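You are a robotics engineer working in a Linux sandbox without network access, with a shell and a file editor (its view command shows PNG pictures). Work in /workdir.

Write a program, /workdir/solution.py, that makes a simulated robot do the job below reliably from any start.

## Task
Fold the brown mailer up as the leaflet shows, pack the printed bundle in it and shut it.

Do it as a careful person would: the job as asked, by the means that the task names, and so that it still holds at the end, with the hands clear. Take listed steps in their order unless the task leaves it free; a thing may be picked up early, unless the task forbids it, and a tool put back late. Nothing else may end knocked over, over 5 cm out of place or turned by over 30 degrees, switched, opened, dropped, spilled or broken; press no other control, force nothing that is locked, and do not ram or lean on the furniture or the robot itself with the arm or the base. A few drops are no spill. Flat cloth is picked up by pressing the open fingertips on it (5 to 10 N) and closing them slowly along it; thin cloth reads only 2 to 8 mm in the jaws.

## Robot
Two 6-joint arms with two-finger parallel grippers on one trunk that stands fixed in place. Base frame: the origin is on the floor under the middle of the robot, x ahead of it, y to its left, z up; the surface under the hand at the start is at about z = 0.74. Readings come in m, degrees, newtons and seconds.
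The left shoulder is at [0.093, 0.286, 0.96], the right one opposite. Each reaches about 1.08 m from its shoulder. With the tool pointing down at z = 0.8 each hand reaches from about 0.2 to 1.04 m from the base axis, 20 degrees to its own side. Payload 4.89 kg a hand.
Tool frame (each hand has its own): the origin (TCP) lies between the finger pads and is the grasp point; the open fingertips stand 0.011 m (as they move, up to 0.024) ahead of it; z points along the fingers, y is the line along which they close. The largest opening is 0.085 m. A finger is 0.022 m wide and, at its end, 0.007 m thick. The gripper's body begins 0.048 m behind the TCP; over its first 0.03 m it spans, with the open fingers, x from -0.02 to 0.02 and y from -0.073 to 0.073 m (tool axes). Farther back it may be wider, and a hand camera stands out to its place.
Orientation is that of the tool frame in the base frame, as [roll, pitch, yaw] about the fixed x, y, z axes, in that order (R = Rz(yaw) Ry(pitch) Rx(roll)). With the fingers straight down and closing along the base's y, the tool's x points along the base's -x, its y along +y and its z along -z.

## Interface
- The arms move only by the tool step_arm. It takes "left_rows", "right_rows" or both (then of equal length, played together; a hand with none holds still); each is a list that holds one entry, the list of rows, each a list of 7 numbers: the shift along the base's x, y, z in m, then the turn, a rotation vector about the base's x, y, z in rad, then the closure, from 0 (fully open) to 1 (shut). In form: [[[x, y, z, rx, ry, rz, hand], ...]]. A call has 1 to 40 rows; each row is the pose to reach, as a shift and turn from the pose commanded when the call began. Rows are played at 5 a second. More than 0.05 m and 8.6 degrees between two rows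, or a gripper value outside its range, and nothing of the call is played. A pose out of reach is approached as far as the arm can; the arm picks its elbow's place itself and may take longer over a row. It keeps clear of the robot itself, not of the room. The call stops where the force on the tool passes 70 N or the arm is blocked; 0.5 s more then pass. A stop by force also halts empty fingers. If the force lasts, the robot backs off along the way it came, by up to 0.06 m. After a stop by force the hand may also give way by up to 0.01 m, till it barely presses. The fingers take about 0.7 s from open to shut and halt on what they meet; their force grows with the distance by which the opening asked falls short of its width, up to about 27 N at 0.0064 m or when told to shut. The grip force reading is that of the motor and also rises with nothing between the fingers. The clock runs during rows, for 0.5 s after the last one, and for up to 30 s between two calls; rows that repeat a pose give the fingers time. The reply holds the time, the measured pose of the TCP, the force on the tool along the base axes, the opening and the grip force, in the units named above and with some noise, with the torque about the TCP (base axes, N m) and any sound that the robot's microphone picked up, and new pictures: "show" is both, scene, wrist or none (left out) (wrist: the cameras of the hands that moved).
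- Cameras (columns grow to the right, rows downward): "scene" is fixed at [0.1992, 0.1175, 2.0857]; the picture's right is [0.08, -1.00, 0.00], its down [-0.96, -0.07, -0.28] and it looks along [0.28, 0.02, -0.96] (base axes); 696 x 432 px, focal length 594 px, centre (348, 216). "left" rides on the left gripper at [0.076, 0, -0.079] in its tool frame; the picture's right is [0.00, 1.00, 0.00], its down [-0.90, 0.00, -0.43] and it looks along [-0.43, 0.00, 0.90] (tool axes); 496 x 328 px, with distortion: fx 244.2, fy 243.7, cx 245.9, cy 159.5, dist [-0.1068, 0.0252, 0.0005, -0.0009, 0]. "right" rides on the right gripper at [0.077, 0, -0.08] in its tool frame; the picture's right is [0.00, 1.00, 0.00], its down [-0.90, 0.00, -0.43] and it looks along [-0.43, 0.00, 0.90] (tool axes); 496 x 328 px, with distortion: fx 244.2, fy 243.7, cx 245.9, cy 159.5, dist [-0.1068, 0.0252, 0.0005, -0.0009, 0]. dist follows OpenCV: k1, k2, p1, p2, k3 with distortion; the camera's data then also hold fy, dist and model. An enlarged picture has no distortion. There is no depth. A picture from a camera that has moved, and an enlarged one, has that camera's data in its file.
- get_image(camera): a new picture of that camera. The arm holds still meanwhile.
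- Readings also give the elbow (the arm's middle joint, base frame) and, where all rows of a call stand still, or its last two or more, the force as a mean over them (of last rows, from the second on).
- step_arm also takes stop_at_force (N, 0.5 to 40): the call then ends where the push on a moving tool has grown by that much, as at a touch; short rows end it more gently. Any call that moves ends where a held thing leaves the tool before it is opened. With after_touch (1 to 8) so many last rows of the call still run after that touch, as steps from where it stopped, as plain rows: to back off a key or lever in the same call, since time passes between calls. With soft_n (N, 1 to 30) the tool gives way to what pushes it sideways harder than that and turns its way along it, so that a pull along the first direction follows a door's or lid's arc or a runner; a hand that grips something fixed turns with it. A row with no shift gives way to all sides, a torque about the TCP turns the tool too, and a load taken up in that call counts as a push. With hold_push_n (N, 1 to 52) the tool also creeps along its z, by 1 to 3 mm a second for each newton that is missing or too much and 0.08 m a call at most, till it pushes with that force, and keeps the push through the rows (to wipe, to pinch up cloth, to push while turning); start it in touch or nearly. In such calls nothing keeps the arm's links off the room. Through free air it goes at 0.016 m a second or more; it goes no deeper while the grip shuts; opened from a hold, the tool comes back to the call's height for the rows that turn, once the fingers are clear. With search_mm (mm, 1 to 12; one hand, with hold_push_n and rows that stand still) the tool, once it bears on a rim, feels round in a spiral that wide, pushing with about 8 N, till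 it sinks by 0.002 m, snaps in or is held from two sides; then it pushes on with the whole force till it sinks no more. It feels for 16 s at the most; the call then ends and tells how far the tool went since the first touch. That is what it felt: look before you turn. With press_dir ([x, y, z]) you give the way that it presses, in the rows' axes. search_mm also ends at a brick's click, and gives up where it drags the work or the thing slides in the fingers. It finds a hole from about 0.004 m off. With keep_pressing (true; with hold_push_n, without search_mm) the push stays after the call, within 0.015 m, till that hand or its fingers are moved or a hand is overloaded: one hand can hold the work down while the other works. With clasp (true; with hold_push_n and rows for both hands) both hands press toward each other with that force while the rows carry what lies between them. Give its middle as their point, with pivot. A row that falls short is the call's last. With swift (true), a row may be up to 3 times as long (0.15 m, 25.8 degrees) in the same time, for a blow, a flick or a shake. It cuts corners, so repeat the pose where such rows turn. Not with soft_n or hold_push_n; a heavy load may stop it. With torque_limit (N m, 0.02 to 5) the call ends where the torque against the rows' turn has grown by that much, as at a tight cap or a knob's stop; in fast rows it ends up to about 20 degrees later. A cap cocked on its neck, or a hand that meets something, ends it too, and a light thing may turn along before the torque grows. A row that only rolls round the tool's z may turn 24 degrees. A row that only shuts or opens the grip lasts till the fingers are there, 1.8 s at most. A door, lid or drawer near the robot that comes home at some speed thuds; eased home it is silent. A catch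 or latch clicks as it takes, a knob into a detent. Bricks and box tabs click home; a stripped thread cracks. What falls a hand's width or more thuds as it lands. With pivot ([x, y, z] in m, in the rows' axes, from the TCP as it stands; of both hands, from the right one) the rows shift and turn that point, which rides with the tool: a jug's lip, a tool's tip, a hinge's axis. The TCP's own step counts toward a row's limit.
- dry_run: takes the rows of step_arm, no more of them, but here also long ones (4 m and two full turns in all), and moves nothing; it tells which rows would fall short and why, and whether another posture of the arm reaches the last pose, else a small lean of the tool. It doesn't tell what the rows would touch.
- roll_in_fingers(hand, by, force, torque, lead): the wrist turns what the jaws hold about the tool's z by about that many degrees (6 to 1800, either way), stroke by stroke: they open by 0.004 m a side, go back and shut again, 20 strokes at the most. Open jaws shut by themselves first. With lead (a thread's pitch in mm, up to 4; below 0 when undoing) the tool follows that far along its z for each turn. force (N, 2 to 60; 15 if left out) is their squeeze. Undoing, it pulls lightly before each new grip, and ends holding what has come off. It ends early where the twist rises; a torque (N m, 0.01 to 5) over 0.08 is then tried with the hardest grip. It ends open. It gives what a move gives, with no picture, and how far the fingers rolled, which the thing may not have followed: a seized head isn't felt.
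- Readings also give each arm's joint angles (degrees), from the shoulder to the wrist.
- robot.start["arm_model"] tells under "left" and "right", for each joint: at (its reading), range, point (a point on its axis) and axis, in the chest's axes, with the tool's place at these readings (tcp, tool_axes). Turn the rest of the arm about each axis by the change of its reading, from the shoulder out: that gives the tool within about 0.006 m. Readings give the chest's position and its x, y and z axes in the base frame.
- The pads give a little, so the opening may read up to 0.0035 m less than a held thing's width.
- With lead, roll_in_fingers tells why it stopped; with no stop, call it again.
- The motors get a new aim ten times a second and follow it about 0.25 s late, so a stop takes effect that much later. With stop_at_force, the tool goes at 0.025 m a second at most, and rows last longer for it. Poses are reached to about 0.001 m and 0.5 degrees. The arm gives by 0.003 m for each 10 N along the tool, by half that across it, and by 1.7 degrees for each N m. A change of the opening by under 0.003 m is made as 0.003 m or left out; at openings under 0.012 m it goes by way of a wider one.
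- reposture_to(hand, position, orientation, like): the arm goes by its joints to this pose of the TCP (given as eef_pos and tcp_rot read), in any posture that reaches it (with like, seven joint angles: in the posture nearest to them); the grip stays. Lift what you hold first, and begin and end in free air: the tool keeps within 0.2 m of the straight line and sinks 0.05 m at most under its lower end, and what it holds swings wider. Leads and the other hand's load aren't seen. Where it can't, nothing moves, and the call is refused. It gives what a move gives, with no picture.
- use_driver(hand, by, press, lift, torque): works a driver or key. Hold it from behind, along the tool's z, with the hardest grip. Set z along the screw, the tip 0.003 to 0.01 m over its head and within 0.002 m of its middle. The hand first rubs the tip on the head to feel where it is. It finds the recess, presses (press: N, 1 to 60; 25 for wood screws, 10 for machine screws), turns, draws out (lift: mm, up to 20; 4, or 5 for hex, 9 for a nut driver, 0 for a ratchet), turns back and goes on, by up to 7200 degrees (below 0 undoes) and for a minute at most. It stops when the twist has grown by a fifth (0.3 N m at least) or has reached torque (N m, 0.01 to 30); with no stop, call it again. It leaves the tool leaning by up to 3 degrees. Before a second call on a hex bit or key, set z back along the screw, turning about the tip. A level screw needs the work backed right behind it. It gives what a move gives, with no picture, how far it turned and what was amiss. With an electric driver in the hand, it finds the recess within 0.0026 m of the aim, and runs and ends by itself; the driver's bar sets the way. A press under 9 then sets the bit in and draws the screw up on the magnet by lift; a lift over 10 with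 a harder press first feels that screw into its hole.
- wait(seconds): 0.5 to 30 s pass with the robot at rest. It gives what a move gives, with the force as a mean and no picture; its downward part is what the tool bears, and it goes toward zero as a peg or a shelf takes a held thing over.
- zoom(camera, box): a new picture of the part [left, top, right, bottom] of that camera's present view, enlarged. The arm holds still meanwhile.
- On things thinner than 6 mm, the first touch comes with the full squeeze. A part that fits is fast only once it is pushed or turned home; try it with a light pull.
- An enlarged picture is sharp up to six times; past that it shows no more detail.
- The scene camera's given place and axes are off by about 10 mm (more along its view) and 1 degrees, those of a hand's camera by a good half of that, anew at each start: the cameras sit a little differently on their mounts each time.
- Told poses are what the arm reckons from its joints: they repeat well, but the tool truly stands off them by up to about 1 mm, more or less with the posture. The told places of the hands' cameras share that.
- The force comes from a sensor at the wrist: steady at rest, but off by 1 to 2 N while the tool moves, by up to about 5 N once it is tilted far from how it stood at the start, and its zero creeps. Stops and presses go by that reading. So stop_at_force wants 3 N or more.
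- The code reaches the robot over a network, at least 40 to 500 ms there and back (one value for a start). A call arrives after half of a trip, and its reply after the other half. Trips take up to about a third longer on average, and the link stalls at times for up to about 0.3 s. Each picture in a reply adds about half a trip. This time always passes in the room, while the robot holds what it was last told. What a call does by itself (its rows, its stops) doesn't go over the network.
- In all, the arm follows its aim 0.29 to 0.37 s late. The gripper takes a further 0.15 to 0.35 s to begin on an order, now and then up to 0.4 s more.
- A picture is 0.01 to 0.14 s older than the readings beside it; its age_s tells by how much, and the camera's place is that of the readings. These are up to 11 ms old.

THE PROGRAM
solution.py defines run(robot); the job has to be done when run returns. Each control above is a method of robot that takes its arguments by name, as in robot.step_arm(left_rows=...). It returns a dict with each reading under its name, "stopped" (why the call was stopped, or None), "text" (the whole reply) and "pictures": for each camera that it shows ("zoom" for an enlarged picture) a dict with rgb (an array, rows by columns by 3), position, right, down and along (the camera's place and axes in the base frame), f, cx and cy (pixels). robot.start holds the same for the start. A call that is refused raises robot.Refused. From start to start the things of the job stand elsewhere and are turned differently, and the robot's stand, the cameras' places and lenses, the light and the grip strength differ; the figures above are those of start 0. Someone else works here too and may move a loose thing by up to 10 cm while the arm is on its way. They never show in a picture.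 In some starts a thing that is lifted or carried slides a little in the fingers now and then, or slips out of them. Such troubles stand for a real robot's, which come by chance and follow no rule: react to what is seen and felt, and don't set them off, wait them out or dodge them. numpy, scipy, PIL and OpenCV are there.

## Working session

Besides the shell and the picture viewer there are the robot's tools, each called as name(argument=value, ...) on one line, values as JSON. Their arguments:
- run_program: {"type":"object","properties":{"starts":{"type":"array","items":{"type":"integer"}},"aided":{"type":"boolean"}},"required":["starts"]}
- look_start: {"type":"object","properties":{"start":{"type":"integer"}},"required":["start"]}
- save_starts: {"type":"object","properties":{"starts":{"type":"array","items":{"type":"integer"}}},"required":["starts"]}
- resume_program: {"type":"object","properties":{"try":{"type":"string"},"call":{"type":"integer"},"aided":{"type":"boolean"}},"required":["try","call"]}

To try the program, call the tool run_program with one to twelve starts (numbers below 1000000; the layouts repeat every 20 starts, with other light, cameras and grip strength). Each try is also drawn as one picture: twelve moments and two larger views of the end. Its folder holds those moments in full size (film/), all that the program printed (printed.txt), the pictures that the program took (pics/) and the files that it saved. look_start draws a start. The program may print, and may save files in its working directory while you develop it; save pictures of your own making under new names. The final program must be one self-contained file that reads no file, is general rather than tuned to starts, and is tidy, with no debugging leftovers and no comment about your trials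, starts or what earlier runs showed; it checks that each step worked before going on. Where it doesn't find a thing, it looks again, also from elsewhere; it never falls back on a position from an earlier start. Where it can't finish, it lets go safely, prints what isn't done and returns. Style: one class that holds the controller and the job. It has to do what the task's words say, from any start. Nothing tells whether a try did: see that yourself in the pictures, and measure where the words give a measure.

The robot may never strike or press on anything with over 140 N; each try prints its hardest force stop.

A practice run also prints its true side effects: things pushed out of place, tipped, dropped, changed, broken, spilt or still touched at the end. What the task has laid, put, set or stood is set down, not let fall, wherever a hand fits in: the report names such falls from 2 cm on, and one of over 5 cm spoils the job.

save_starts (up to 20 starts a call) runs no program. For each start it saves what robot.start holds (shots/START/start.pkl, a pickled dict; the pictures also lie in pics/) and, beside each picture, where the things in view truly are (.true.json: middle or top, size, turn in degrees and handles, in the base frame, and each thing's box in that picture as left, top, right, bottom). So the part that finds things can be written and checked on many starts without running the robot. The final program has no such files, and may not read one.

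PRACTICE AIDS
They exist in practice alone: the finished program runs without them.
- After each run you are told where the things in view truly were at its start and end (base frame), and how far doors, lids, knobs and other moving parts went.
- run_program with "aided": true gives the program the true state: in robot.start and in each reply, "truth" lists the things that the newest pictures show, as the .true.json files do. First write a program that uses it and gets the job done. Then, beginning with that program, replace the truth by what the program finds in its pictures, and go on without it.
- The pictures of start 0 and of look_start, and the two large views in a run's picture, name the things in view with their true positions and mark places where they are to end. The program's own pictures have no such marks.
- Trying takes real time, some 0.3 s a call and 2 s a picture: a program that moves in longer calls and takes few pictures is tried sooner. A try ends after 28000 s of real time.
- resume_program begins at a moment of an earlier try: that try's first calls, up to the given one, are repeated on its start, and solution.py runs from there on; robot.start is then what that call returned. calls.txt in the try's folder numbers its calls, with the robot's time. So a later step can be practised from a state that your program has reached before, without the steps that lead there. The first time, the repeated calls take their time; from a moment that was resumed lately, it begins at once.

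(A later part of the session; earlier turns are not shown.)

```bash
cd /workdir && cat src/1head.py src/2arms.py
```

```text
"""Folds a roll-end mailer up from its flat blank, packs the printed bundle in it and shuts it.

Lengths are in mm and angles in degrees. The mailer's frame has its origin on the table under the
middle of the mailer's floor, x to the right, y to the back (toward the lid) and z up. One hand
holds the mailer down while the other works; steps are written for the right hand as the worker
and are mirrored for the left. Card springs back, so each panel is over-folded, measured with the
hand cameras and folded again until it rests where it should.
"""
import re

import cv2
import numpy as np
from scipy.ndimage import median_filter
from scipy.spatial.transform import Rotation

HANDS = ('left', 'right')
CAMERAS = ('left', 'right', 'scene')
OPEN = 85.0
TABLE = 740.0
SQUARE = -90.0                                  # the mailer's yaw when its front faces the robot

CARD = 3.0
SIDE_X, EAR_X, WING_X, WALL_Y = 127.2, 123.9, 116.1, 51.3           # creases, from the middle
WALL, STRIP, LID, FLAP = 53.1, 6.7, 99.7, 46.4                      # panels, crease to edge
RIM = WALL + CARD / 2
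BUNDLE = (222.0, 44.0, 40.0)
BOARD = (240.0, 90.0, 6.0)


def vec(*values):
    return np.array(values, float)


def cos_sin(degrees):
    return np.cos(np.radians(degrees)), np.sin(np.radians(degrees))


def turn(axis, degrees):
    return Rotation.from_euler(axis, degrees, degrees=True)


def tool(spin=0.0, lean_x=0.0, lean_y=0.0):
    """Fingers down, closing along x, camera to the front; then spun, and the wrist leant toward +x and +y."""
    return turn('x', -lean_y) * turn('y', lean_x) * turn('z', spin + 90) * turn('y', 180)


def finger_reach(opening):
    """How far the fingertips stand ahead of the TCP."""
    return 24.0 - 57.0 * (1 - np.sqrt(1 - ((opening / 2 - 5.0) / 57.0) ** 2))


def blank_panels():
    """The flat blank: name -> (parent panel, a point on the crease, direction away from it, outline)."""
    def whole(half):
        return half + [(-x, y) for x, y in half[::-1] if x]

    def across(half):
        return [(x, -y) for x, y in half] + half[::-1]

    rim, lid, top = WALL_Y + WALL, WALL_Y + WALL + LID, SIDE_X + WALL
    ear = [(EAR_X, 54.3), (166, 54.3), (170.3, 58.3), (170.3, 86.7), (148, 100.8), (EAR_X, 103)]
    wing = [(WING_X + x, rim + y) for x, y in ((0, 1), (11, 5), (22, 15), (35, 30), (43.4, 47), (43.4, 76), (0, 93))]
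    panels = {
        'floor': (None, (0, 0), (0, 0), whole([(SIDE_X, -WALL_Y), (SIDE_X, WALL_Y)])),
        'front wall': ('floor', (0, -WALL_Y), (0, -1),
                       whole([(0, -94), (7.4, -97), (10.4, -rim), (EAR_X, -rim), (EAR_X, -WALL_Y)])),
        'back wall': ('floor', (0, WALL_Y), (0, 1), whole([(EAR_X, WALL_Y), (EAR_X, rim)])),
        'lid': ('back wall', (0, rim), (0, 1), whole([(WING_X, rim), (WING_X, lid)])),
        'tuck flap': ('lid', (0, lid), (0, 1),
                      whole([(111.4, lid), (111.4, 229), (108.5, 240), (100.5, 247.7), (90, lid + FLAP)]))}
    for hand, side in (('left', -1), ('right', 1)):
        for name, parent, x, outline in (
                ('front ear', 'front wall', EAR_X, [(x, -y) for x, y in ear[::-1]]),
                ('back ear', 'back wall', EAR_X, ear),
                ('outer wall', 'floor', SIDE_X, across([(SIDE_X, 52.3), (top, 52.3)])),
                ('wall top', f'{hand} outer wall', top, across([(top, 48.5), (top + STRIP, 48.5)])),
                ('inner wall', f'{hand} wall top', top + STRIP,
                 across([(top + STRIP, 48.3), (237, 45.5), (237, 9), (239.3, 9)])),
                ('lid wing', 'lid', WING_X, wing)):
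            panels[f'{hand} {name}'] = (parent, (side * x, 0), (side, 0), [(side * x, y) for x, y in outline[::side]])
    return panels


PANELS = blank_panels()
NAMES = list(PANELS)
# What the cameras estimate: the mailer's pose, each crease's angle and each camera's error of mounting.
UNKNOWNS = ['x', 'y', 'z', 'yaw'] + NAMES[1:] + [(camera, k) for camera in CAMERAS for k in range(6)]


class MailerJob:
    """The controller and the job."""

    def __init__(self, robot):
        self.robot = robot
        self.reading = robot.start
        self.aim = {hand: (*self.measured(hand), min(OPEN, self.opening(hand))) for hand in HANDS}
        self.trail = []
        self.heard = []
        self.side = 1
        self.holding = False
        self.known = {**dict.fromkeys(UNKNOWNS, 0.0), 'z': TABLE, 'yaw': SQUARE}
        self.bundle = None
        self.board = None
        self.limits = {}
        self.build_model()

    # ------------------------------------------------------------------ readings and poses

    @property
    def worker(self):
        return 'right' if self.side > 0 else 'left'

    @property
    def holder(self):
        return 'left' if self.side > 0 else 'right'

    def measured(self, hand):
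        return (vec(*self.reading[f'{hand}_eef_pos']) * 1000,
                Rotation.from_euler('xyz', self.reading[f'{hand}_tcp_rot'], degrees=True))

    def opening(self, hand):
        return self.reading[f'{hand}_width'] * 1000

    def push(self, hand):
        """The force with which a hand presses down."""
        return self.reading[f'{hand}_contact_force'][2]

    def frame(self, pose=None):
        x, y, yaw = self.pose() if pose is None else pose
        return vec(x, y, self.known['z']), turn('z', yaw)

    def pose(self):
        return vec(self.known['x'], self.known['y'], self.known['yaw'])

    def tip(self, point, rotation, opening=0.0, offset=(0, 0, 0), pose=None):
        """The goal that brings the fingertips' middle, plus an offset in tool axes, to a point of the mailer's frame."""
        origin, axes = self.frame(pose)
        mirror, flip = vec(self.side, 1, 1), vec(1, self.side, 1)
        rotation = axes * Rotation.from_matrix(mirror[:, None] * rotation.as_matrix() * flip)
        reach = vec(0, 0, finger_reach(opening)) + flip * offset
        return origin + axes.apply(mirror * point) - rotation.apply(reach), rotation, opening

    def tip_now(self, hand):
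        """Where a hand's fingertips are, in the mailer's frame."""
        (position, rotation), (origin, axes) = self.measured(hand), self.frame()
        ahead = rotation.apply([0, 0, finger_reach(self.opening(hand))])
        return axes.inv().apply(position + ahead - origin) * (self.side, 1, 1)

    def touch(self, point, rotation, toward=(0, 0, -1), pose=None):
        """The goal at which the shut fingertips, coming in a direction, just touch a point."""
        corner = np.clip(8 * rotation.inv().apply(vec(*toward) / np.linalg.norm(toward)), -1, 1)
        return self.tip(point, rotation, offset=corner * (11, 7, 0), pose=pose)

    def hover(self, point, rotation, opening=0.0):
        """A goal over the mailer that doesn't turn with it."""
        return self.tip(point, rotation, opening, pose=(self.known['x'], self.known['y'], SQUARE))

    def home(self, end=1):
        """Clear of the mailer at the worker's end (1) or the holder's (-1), with all of it in view."""
        return self.hover((190 * end, -20, 170), tool(0, 15 * end))

    # ------------------------------------------------------------------ moving

    @staticmethod
    def between(start, goal, share):
        swing = (goal[1] * start[1].inv()).as_rotvec()
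        return (start[0] + (goal[0] - start[0]) * share, Rotation.from_rotvec(swing * share) * start[1],
                start[2] + (goal[2] - start[2]) * share)

    def move(self, worker=None, holder=None, step=35, rest=0, **options):
        """Takes each hand through its goal or list of goals, at most `step` mm a row; returns why it stopped."""
        paths = {hand: path if isinstance(path, list) else [path]
                 for hand, path in ((self.worker, worker), (self.holder, holder)) if path is not None}
        rows, now = [], {hand: self.aim[hand] for hand in paths}
        for k in range(max(map(len, paths.values()))):
            goals = {hand: path[min(k, len(path) - 1)] for hand, path in paths.items()}
            count = max(1, *(int(np.ceil(max(np.linalg.norm(goal[0] - now[hand][0]) / step,
                                             np.degrees((goal[1] * now[hand][1].inv()).magnitude()) / 8) - 1e-6))
                             for hand, goal in goals.items()))
            rows += [{hand: self.between(now[hand], goals[hand], (i + 1) / count) for hand in goals}
                     for i in range(count)]
            now = goals
        return self.play(rows + rows[-1:] * rest, **options)

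    def play(self, rows, carrying=False, **options):
        """Plays rows, each a goal for one or both hands, and keeps the trail that leads back."""
        while rows:
            batch, before = rows[:40], dict(self.aim)
            lists = {f'{hand}_rows': [[self.row(before[hand], goals[hand]) for goals in batch]] for hand in batch[0]}
            reply = self.note(self.robot.step_arm(show='none', **lists, **options))
            stopped = reply['stopped'] or next((key for key in reply if 'out of reach' in key), None)
            row = re.search(r'row (\d+)', stopped or '')
            done = int(row.group(1)) - 1 if row else len(batch) * (not stopped)
            self.trail += [{**before, **goals} for goals in batch[:done]]
            rows = rows[done:]
            if not stopped:
                self.aim.update(batch[-1])
                continue
            self.aim = {hand: (*self.measured(hand), {**before, **rows[0]}[hand][2]) for hand in HANDS}
            if 'stop_at_force' in options or (carrying and 'left the tool' in stopped):
                return stopped
            if 'left the tool' not in stopped:
                raise RuntimeError(f'an arm was stopped ({stopped})')
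            # Card that slid out from between the fingers is no fault. The stop has eased both hands.
            rows = [{**before, **goals} for goals in rows]
            rows.insert(0, {hand: self.between(self.aim[hand], rows[0][hand], 0.5) for hand in HANDS})
        return None

    @staticmethod
    def row(start, goal):
        return [*map(float, (goal[0] - start[0]) / 1000), *map(float, (goal[1] * start[1].inv()).as_rotvec()),
                float(np.clip(1 - goal[2] / OPEN, 0, 1))]

    def note(self, reply):
        self.reading = reply
        self.heard += re.findall(r'heard: (.*)', reply['text'])
        return reply

    def wait(self, seconds):
        self.note(self.robot.wait(seconds=seconds))

    def hold(self, point, rotation, newtons=28, approach=(), ranges=None):
        """Presses the holder's fingertips on a point of the mailer, after checking that it still lies there."""
        def above(height):
            return self.touch(vec(*point) + (0, 0, height), rotation)

        self.move(holder=[*approach, above(85)], rest=1)
        for _ in range(3):
            if self.look(ranges) < 5:
                break
            self.move(holder=above(85), rest=1)
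        self.move(holder=above(8), step=20)
        self.move(holder=above(-newtons / 3), step=4)
        if not newtons / 2 < self.push(self.holder) < newtons + 20:
            raise RuntimeError('the holding hand did not land on the mailer as expected')
        self.holding = True
        self.look(ranges)

    def release(self):
        """Lifts the holder off the mailer and takes it home."""
        position, rotation, opening = self.aim[self.holder]
        self.holding = False
        self.move(holder=[(vec(*position[:2], self.known['z'] + 125), rotation, opening), self.home(-1)], rest=1)
```

```bash
cd /workdir && cat src/3eyes.py
```

```text
    # ------------------------------------------------------------------ pictures

    def picture(self, camera, raw=None):
        """A picture as brightness and brownness, with the hands as balls that may hide things."""
        raw = raw or self.robot.get_image(camera=camera)['pictures'][camera]
        rgb = raw['rgb'].astype(np.float32)
        smooth = np.log(cv2.GaussianBlur(rgb, (0, 0), 0.8) + 8)
        bright = np.log(cv2.GaussianBlur(rgb.mean(2), (0, 0), 0.5) + 8)
        brown = smooth[..., 0] - smooth[..., 2]
        brown = (brown - np.median(brown[bright > np.percentile(bright, 35)])) / 0.35
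        balls = []
        for hand in HANDS:
            (position, rotation), half = self.measured(hand), self.opening(hand) / 2
            ahead = finger_reach(2 * half)
            parts = [(0, 0, z, 50) for z in range(-120, -300, -50)] + [(0, 0, -70, 40)]
            parts += [(0, k * y, z, radius) for k in (-1, 1) for y, z, radius in (
                (half + 2, ahead - 7, 14), (half + 3, ahead - 22, 15), (half + 7, ahead - 40, 17),
                (half + 17, ahead - 54, 18), (half / 2 + 34, -45, 18), (half / 4 + 46, -62, 20))]
            parts += [(76, 0, -90, 30)] * (hand != camera)
            balls += [(*(position + rotation.apply(part[:3])), part[3]) for part in parts]
        return {**raw, 'camera': camera, 'layers': np.dstack([bright, brown]).astype(np.float32), 'balls': vec(*balls)}

    def viewpoint(self, picture):
        """The camera's true place and its axes, as rows."""
        error = vec(*(self.known[picture['camera'], k] for k in range(6)))
        axes = vec(picture['right'], picture['down'], picture['along'])
        return (vec(*picture['position']) * 1000 + error[:3] @ axes,
                cv2.Rodrigues(np.radians(error[3:]))[0].T @ axes)

    def read_at(self, picture, points):
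        """Brightness and brownness at a table of points in the base frame; NaN outside the picture."""
        place, axes = self.viewpoint(picture)
        local = (points - place) @ axes.T
        depth = np.maximum(local[..., 2], 1e-3)
        x, y = np.clip(local[..., 0] / depth, -1.6, 1.6), np.clip(local[..., 1] / depth, -1.6, 1.6)
        k1, k2, p1, p2, k3 = picture.get('dist', np.zeros(5))
        square = x * x + y * y
        gain = 1 + square * (k1 + square * (k2 + square * k3))
        u = picture['cx'] + picture['f'] * (x * gain + 2 * p1 * x * y + p2 * (square + 2 * x * x))
        v = picture['cy'] + picture.get('fy', picture['f']) * (y * gain + p1 * (square + 2 * y * y) + 2 * p2 * x * y)
        return cv2.remap(picture['layers'], (u - 0.5).astype(np.float32), (v - 0.5).astype(np.float32),
                         cv2.INTER_LINEAR, borderMode=cv2.BORDER_CONSTANT, borderValue=(np.nan, np.nan))

    def behind_hands(self, picture, points):
        place = self.viewpoint(picture)[0]
        rays, middles = points - place, picture['balls'][:, :3] - place
        distance = np.linalg.norm(rays, axis=-1, keepdims=True)
        along = np.clip(rays / distance @ middles.T, 0, distance)
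        apart = (middles ** 2).sum(1) - 2 * along * (rays / distance @ middles.T) + along ** 2
        return (apart < picture['balls'][:, 3] ** 2).any(-1)

    def plan_view(self, picture, xs, ys, height):
        """A picture redrawn on a level plane, rows along the base's x; NaN where it shows nothing."""
        points = np.stack(np.meshgrid(xs, ys, [self.known['z'] + height], indexing='ij'), -1)[:, :, 0]
        view = self.read_at(picture, points)
        view[self.behind_hands(picture, points)] = np.nan
        return view

    def search(self, pictures, score, points, weights, middle, reach, yaws, cell):
        """The best poses (x, y, yaw, mean score) of weighted points, on a grid round a middle, best first."""
        steps, margin = int(reach / cell), int(np.linalg.norm(points[:, :2], axis=1).max() / cell) + 2
        span = np.arange(-steps - margin, steps + margin + 1) * cell
        heights, maps = np.round(points[:, 2] / cell / 3) * cell * 3, {}
        for height in set(heights):
            views = [score(self.plan_view(picture, middle[0] + span, middle[1] + span,
                                          points[heights == height, 2].mean())) for picture in pictures]
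            maps[height] = np.nansum(views, 0) / np.maximum(np.isfinite(views).sum(0), 1)
        found, size = [], 2 * steps + 1
        for yaw in yaws:
            cells = np.round(turn('z', yaw).apply(points)[:, :2] / cell).astype(int) + margin
            total = sum(weight * maps[height][i:i + size, j:j + size]
                        for (i, j), height, weight in zip(cells, heights, weights)) / np.abs(weights).sum()
            i, j = np.unravel_index(total.argmax(), total.shape)
            found.append((middle[0] + (i - steps) * cell, middle[1] + (j - steps) * cell, yaw, total[i, j]))
        return sorted(found, key=lambda pose: -pose[3])

    # ------------------------------------------------------------------ the mailer's model

    def build_model(self):
        """Draws the blank's panels into a map and sets points along their edges."""
        self.panel_map = np.full((1100, 1100), 255, np.uint8)
        self.moves_with = np.eye(len(NAMES), dtype=bool)
        marks = []
        for index, (parent, _, _, outline) in enumerate(PANELS.values()):
            cv2.fillPoly(self.panel_map, [np.round(vec(*outline) * 2 + 550).astype(np.int32)], index)
            if parent:
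                self.moves_with[index] |= self.moves_with[NAMES.index(parent)]
            for start, end in zip(vec(*outline), np.roll(outline, -1, 0)):
                length = np.linalg.norm(end - start)
                along, count = (end - start) / length, int(length / 6)
                marks += [(*(start + (end - start) * (k + 0.5) / count), 0, *along, 0, along[1], -along[0], 0, index)
                          for k in range(count)]
        marks = vec(*marks)
        self.marks, self.owner = marks[:, :9].reshape(-1, 3, 3), marks[:, 9].astype(int)
        self.is_cut = self.panel_at(self.marks[:, 0] + self.marks[:, 2] * 0.9) == 255

    def panel_at(self, flat):
        column, row = (np.clip(flat[..., k] * 2 + 550.5, 0, 1099).astype(int) for k in (0, 1))
        return self.panel_map[row, column]

    def panel_frames(self):
        """Each panel's turn and shift from the flat blank into the base frame."""
        origin, axes = self.frame()
        turns, shifts = [axes.as_matrix()], [origin + (0, 0, CARD / 2)]
        for name in NAMES[1:]:
            parent, (x, y), (out_x, out_y), _ = PANELS[name]
            fold = cv2.Rodrigues(vec(out_y, -out_x, 0) * np.radians(self.known[name]))[0]
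            parent = NAMES.index(parent)
            turns.append(turns[parent] @ fold)
            shifts.append(shifts[parent] + turns[parent] @ (vec(x, y, 0) - fold @ (x, y, 0)))
        return np.array(turns), np.array(shifts)

    def card_depth(self, place, points, frames, skip):
        """How far behind each point its line of sight meets a panel other than `skip`."""
        turns, shifts = frames
        distance = np.linalg.norm(points - place, axis=1)
        rays = np.einsum('pji,nj->npi', turns, (points - place) / distance[:, None])
        start = np.einsum('pji,pj->pi', turns, place - shifts)
        depth = -start[:, 2] / (rays[..., 2] + 1e-9)
        panels = np.arange(len(turns))
        met = (self.panel_at(start + depth[..., None] * rays) == panels) & (depth > 0) & (panels != skip[:, None])
        return np.where(met, depth, np.inf).min(1) - distance

    def edges(self, picture, reach, only=None):
        """The mailer's edges that a picture should show, and how well it shows each at offsets across it.

        Returns each edge point's panel, its motion in pixels by each unknown, and its match (0 to 1)
        at each half pixel within `reach`.
        """
        frames, (place, axes) = self.panel_frames(), self.viewpoint(picture)
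        chosen = slice(None) if only is None else only[self.owner]
        owner, turns = self.owner[chosen], frames[0][self.owner[chosen]]
        points, along, outward = np.einsum('nij,nkj->kni', turns, self.marks[chosen])
        points = points + frames[1][owner]
        distance = np.linalg.norm(points - place, axis=1)
        across = np.cross(along, points - place) / distance[:, None]
        slant = np.linalg.norm(across, axis=1)
        across *= (np.where((across * outward).sum(1) < 0, -1, 1) / np.maximum(slant, 1e-6))[:, None]
        pixel = np.maximum((points - place) @ axes[2], 1) / picture['f']
        half = CARD / 2 * np.abs((across * turns[:, :, 2]).sum(1))
        dark = self.is_cut[chosen] & ((outward * (points - place)).sum(1) < 0) & (half > 0.55 * pixel)
        beyond = self.card_depth(place, points + across * (half + 2.5)[:, None], frames, owner)
        within = self.card_depth(place, points - across * (half + 1)[:, None], frames, owner)
        seen = ((beyond > np.where(self.is_cut[chosen], 6, 25)) & (within > -2) & (slant > 0.35) & ~self.behind_hands(picture, points)
                & np.isfinite(self.read_at(picture, points[None])[0, :, 0]))
        if not seen.any():
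            return owner[seen], np.zeros((0, len(UNKNOWNS))), np.zeros((0, 4 * reach + 1))
        owner, points, along, across, pixel, half, dark, on_table = (
            values[seen] for values in (owner, points, along, across, pixel, half, dark, np.isinf(beyond)))

        offsets = np.arange(-2 * reach - 10, 2 * reach + 11) / 2 * pixel[:, None] + np.where(dark, 0, half)[:, None]
        line = points[:, None] + offsets[..., None] * across[:, None]
        bright, brown = np.moveaxis(np.mean([self.read_at(picture, line + k * along[:, None]) for k in (-2, 0, 2)], 0), 2, 0)

        def at(layer, pixels):
            index = np.arange(10, 4 * reach + 11) + np.clip(np.round(2 * np.ones(len(layer)) * pixels), -10, 10)[:, None]
            return np.take_along_axis(layer, index.astype(int), 1)

        flank = half / pixel + 1
        groove = np.tanh(np.maximum(np.minimum(at(bright, flank), at(bright, -flank)) - at(bright, 0), 0) / 0.4)
        step = np.tanh(np.abs(at(bright, 1) - at(bright, -1)) / 0.4)
        colour = np.tanh(np.maximum(at(brown, -2) - at(brown, 2), 0) / 0.7)
        match = np.where(dark[:, None], groove, step)
        match = np.nan_to_num(np.where(on_table[:, None], (match + colour) / 2, match))

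        motion = np.zeros((len(points), len(UNKNOWNS)))
        motion[:, :3] = across
        motion[:, 3] = np.radians(np.cross(points - frames[1][0], across)[:, 2])
        for index, (_, (x, y), (out_x, out_y), _) in enumerate(list(PANELS.values())[1:], 1):
            lever = points - frames[0][index] @ (x, y, 0) - frames[1][index]
            motion[:, 3 + index] = (np.radians(np.cross(lever, across) @ (frames[0][index] @ (out_y, -out_x, 0)))
                                    * self.moves_with[owner, index])
        first = UNKNOWNS.index((picture['camera'], 0))
        motion[:, first:first + 6] = -np.hstack([across @ axes.T, np.radians(np.cross(points - place, across) @ axes.T)])
        return owner, motion / pixel[:, None], match

    def vote(self, pictures, reach, only=None):
        """The shift and turn of the mailer, up to `reach` mm, that most of its edges agree on."""
        _, motion, match = map(np.concatenate, zip(*(self.edges(picture, 30, only) for picture in pictures)))
        match = cv2.blur(match, (3, 1)) if len(match) else match
        shifts = np.arange(-reach, reach + 1)
        grid = np.stack(np.meshgrid(shifts, shifts, np.arange(-reach, reach + 1) / 3), -1).reshape(-1, 3)
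        total = np.zeros(len(grid))
        for gain, row in zip(motion[:, [0, 1, 3]], match):
            total += np.interp(grid @ gain, np.arange(-60, 61) / 2, row, 0, 0)
        return grid[(total - 1e-3 * np.abs(grid).sum(1)).argmax()]

    def shift_pose(self, change):
        self.known.update(zip(('x', 'y', 'yaw'), self.pose() + change))

    def scan(self, pictures, name, angles):
        """Sets a crease to the one of these angles at which its panels fit the pictures best."""
        only, totals = self.moves_with[:, NAMES.index(name)], []
        for angle in angles:
            self.known[name] = angle
            totals.append(sum((self.edges(picture, 1, only)[2].max(1) - 0.25).sum() for picture in pictures))
        self.known[name] = float(angles[np.argmax(totals)])

    def refine(self, pictures, spread, windows=(3, 2, 2), shifts=None):
        """Fits the unknowns in `spread` (name -> how far it may be off) to the edges nearby."""
        spread = vec(*(spread.get(name, 0) for name in UNKNOWNS))
        moved = np.zeros(len(UNKNOWNS))
        for window in windows:
            motions, misses, weights = [], [], []
            for picture, shift in zip(pictures, shifts or [np.zeros(3)] * len(pictures)):
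                reach = 30 if shifts else window + 1
                _, motion, match = self.edges(picture, reach)
                offsets = np.arange(-2 * reach, 2 * reach + 1) / 2
                match = match * (np.abs(offsets - (motion[:, [0, 1, 3]] @ shift)[:, None]) <= window)
                near = (np.abs(offsets - offsets[match.argmax(1), None]) <= 1.5) * match ** 4
                motions.append(motion * spread)
                misses.append(near @ offsets / (near.sum(1) + 1e-9))
                weights.append(match.max(1) ** 2)
            motion, miss, weight = map(np.concatenate, (motions, misses, weights))
            change, trust, shifts = np.zeros(len(UNKNOWNS)), weight, None
            for _ in range(6):
                change = np.linalg.solve((motion.T * trust) @ motion + np.eye(len(change)), motion.T @ (trust * miss) - moved)
                trust = weight / (1 + ((miss - motion @ change) / 0.7) ** 2)
            moved += change
            for name, value in zip(UNKNOWNS, change * spread):
                self.known[name] += value

    def agreement(self, pictures, name='floor'):
        """The share of the edge points of a panel, and of those that hang on it, that the pictures bear out."""
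        only = self.moves_with[:, NAMES.index(name)]
        match = np.concatenate([self.edges(picture, 1, only)[2].max(1) for picture in pictures])
        return (match > 0.3).sum() / (len(match) + 3)

    def fit(self, pictures, ranges):
        """Fits the pose, the creases in `ranges` (name -> lowest and highest angle) and, loosely, all folded ones."""
        steady = ~self.moves_with[:, [NAMES.index(name) for name in ranges]].any(1)
        self.shift_pose(self.vote(pictures, 12, steady))
        for name, (low, high) in ranges.items():
            self.scan(pictures, name, np.arange(low, high + 0.1, 1.0 if name == 'back wall' else 2.0))
        spread = {name: 3.0 if name in ranges or abs(self.known[name]) > 10 else 0.0 for name in NAMES[1:]}
        self.refine(pictures, {**spread, 'lid': 2.0 * (self.known['back wall'] > 10), 'x': 5, 'y': 5, 'yaw': 3})
        return self.agreement(pictures)

    def candidates(self, pictures, middle, reach, yaws):
        """Poses at which the mailer, folded as it is, covers brown with bare table round it."""
        (origin, axes), (turns, shifts) = self.frame(), self.panel_frames()
        flat = np.stack(np.meshgrid(np.arange(-270, 271, 15.0), np.arange(-132, 290, 15.0), [0]), -1).reshape(-1, 3)
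        panel = self.panel_at(flat)
        card = np.einsum('nij,nj->ni', turns[panel[panel < 255]], flat[panel < 255]) + shifts[panel[panel < 255]]
        card = axes.inv().apply(card - origin)
        apart = np.linalg.norm(flat[:, None, :2] - card[:, :2], axis=2).min(1)
        table = flat[(apart > 14) & (apart < 40)]
        weights = np.r_[np.full(len(card), 1 / len(card)), np.full(len(table), -1 / len(table))]
        return self.search(pictures, lambda view: np.clip(4 * view[..., 1] - 2, -1, 1), np.vstack([card, table]),
                           weights, middle, reach, yaws, 5)

    def look(self, ranges=None, anywhere=False):
        """Measures where the mailer is, and the creases in `ranges`; returns how far it has moved."""
        ranges, before, start = ranges or {}, dict(self.known), self.pose()
        pictures = [self.picture(hand) for hand in HANDS]
        if anywhere or self.fit(pictures, ranges) < 0.6:
            self.known = before
            x, y, yaw, _ = self.candidates(pictures, start, 130, start[2] + np.arange(-30, 31, 2))[0]
            self.known.update(x=x, y=y, yaw=yaw)
            if self.fit(pictures, ranges) < 0.6:
                self.find_again(ranges)
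        change = self.pose() - start
        return np.linalg.norm(change * (1, 1, 2))

    def find_again(self, ranges):
        raise RuntimeError('the mailer could not be found')

    # ------------------------------------------------------------------ the scene

    def survey(self):
        """Finds the blank, learns from it how the cameras sit, and finds what stands round it."""
        pictures = [self.picture(camera, self.robot.start['pictures'][camera]) for camera in CAMERAS]
        x, y, yaw, _ = self.candidates(pictures, (500, 0), 500, np.arange(-180, 180, 4))[0]
        self.known.update(x=x, y=y, yaw=yaw)
        pictures = []
        for (x, y, z), spin, lean in (((150, 130, 300), 0, 0), ((140, -30, 280), 0, 0), ((160, 50, 260), -55, 0),
                                      ((190, 50, 190), 75, 28), ((190, -20, 170), 0, 15)):
            self.move(self.hover((x, y, z), tool(spin, lean)), self.hover((-x, y, z), tool(-spin, -lean)), rest=1)
            pictures += [self.picture(hand) for hand in HANDS]
        self.calibrate(pictures)
        self.limits = {way: self.border(pictures, way) for way in (-1, 1)}
        self.bundle = self.board = self.label_pose(pictures, [BOARD[2] + BUNDLE[2]], self.pose(), 650)

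    def calibrate(self, pictures):
        x, y, yaw, _ = self.candidates(pictures, self.pose(), 150, self.known['yaw'] + np.arange(-24, 25, 2))[0]
        self.known.update(x=x, y=y, yaw=yaw)
        spread = {(hand, k): 6 if k < 3 else 1 for hand in HANDS for k in range(6)}
        self.refine(pictures, {**spread, 'x': 20, 'y': 20, 'yaw': 5}, (4, 4, 3, 2, 2),
                    [self.vote([picture], 18) for picture in pictures])

    def border(self, pictures, way):
        """The nearest long line across the table before (-1) or behind (1) the mailer: its x at y = 0 and its slope."""
        xs, ys = self.known['x'] + way * np.arange(-150, 600, 2.0), np.arange(-320, 321, 8.0)
        views = np.array([self.plan_view(picture, xs, self.known['y'] + ys, 0) for picture in pictures])
        steps = np.tanh((views[:, 4:, :, 0] - views[:, :-4, :, 0]) * way / 0.3)
        steps[~(views[:, :-4, :, 1] < 0.4)] = np.nan
        steps = np.nansum(steps, 0) * way / np.maximum(np.isfinite(steps).sum(0), 1)
        steps -= median_filter(steps, (15, 1))
        rows, slopes = np.arange(85, 295), np.arange(-0.45, 0.451, 0.01) / (1 if way > 0 else 4)
        shear = np.round(way * slopes[:, None] * ys / 2).astype(int)
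        score = np.abs(steps[rows[:, None, None] + shear, np.arange(len(ys))].mean(2))
        if score.max() < 0.14:
            return None
        first = np.argmax(score.max(1) > 0.14)
        row, slope = np.unravel_index(score[first:first + 4].argmax(), (4, len(slopes)))
        return xs[rows[first + row] + 2] - slopes[slope] * self.known['y'], slopes[slope]

    def label_pose(self, pictures, heights, middle=None, reach=30):
        """The bundle's (x, y, yaw, top's height, score), from the two orange fields on its top."""
        def orange(view):
            return np.tanh(view[..., 1] / 4) * 2 - 0.5

        def fields(gap, height):
            rim = [(side * x, y * 17, 0, y) for side in (-1, 1) for x in np.linspace(22, 88, 8) for y in (-1, 1)]
            rim = vec(*rim, *((side * 95, y, side, 0) for side in (-1, 1) for y in np.linspace(-10, 10, 6)))
            inside, outside = list(rim[:, :2] - gap * rim[:, 2:]), list(rim[:, :2] + gap * rim[:, 2:])
            return (np.c_[inside + outside, np.full(len(inside + outside), height)],
                    np.r_[np.ones(len(inside)), -np.ones(len(outside))])

        middle = self.bundle if middle is None else middle
        fits = []
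        for height in heights:
            rough = self.search(pictures, orange, *fields(7, height), middle, reach, np.arange(0, 180, 3), 4)[0]
            fine = self.search(pictures, orange, *fields(2, height), rough, 10, rough[2] + np.arange(-4, 4.1, 0.5), 0.7)[0]
            fits.append((*fine[:3], height, fine[3]))
        return max(fits, key=lambda fit: fit[4])
```

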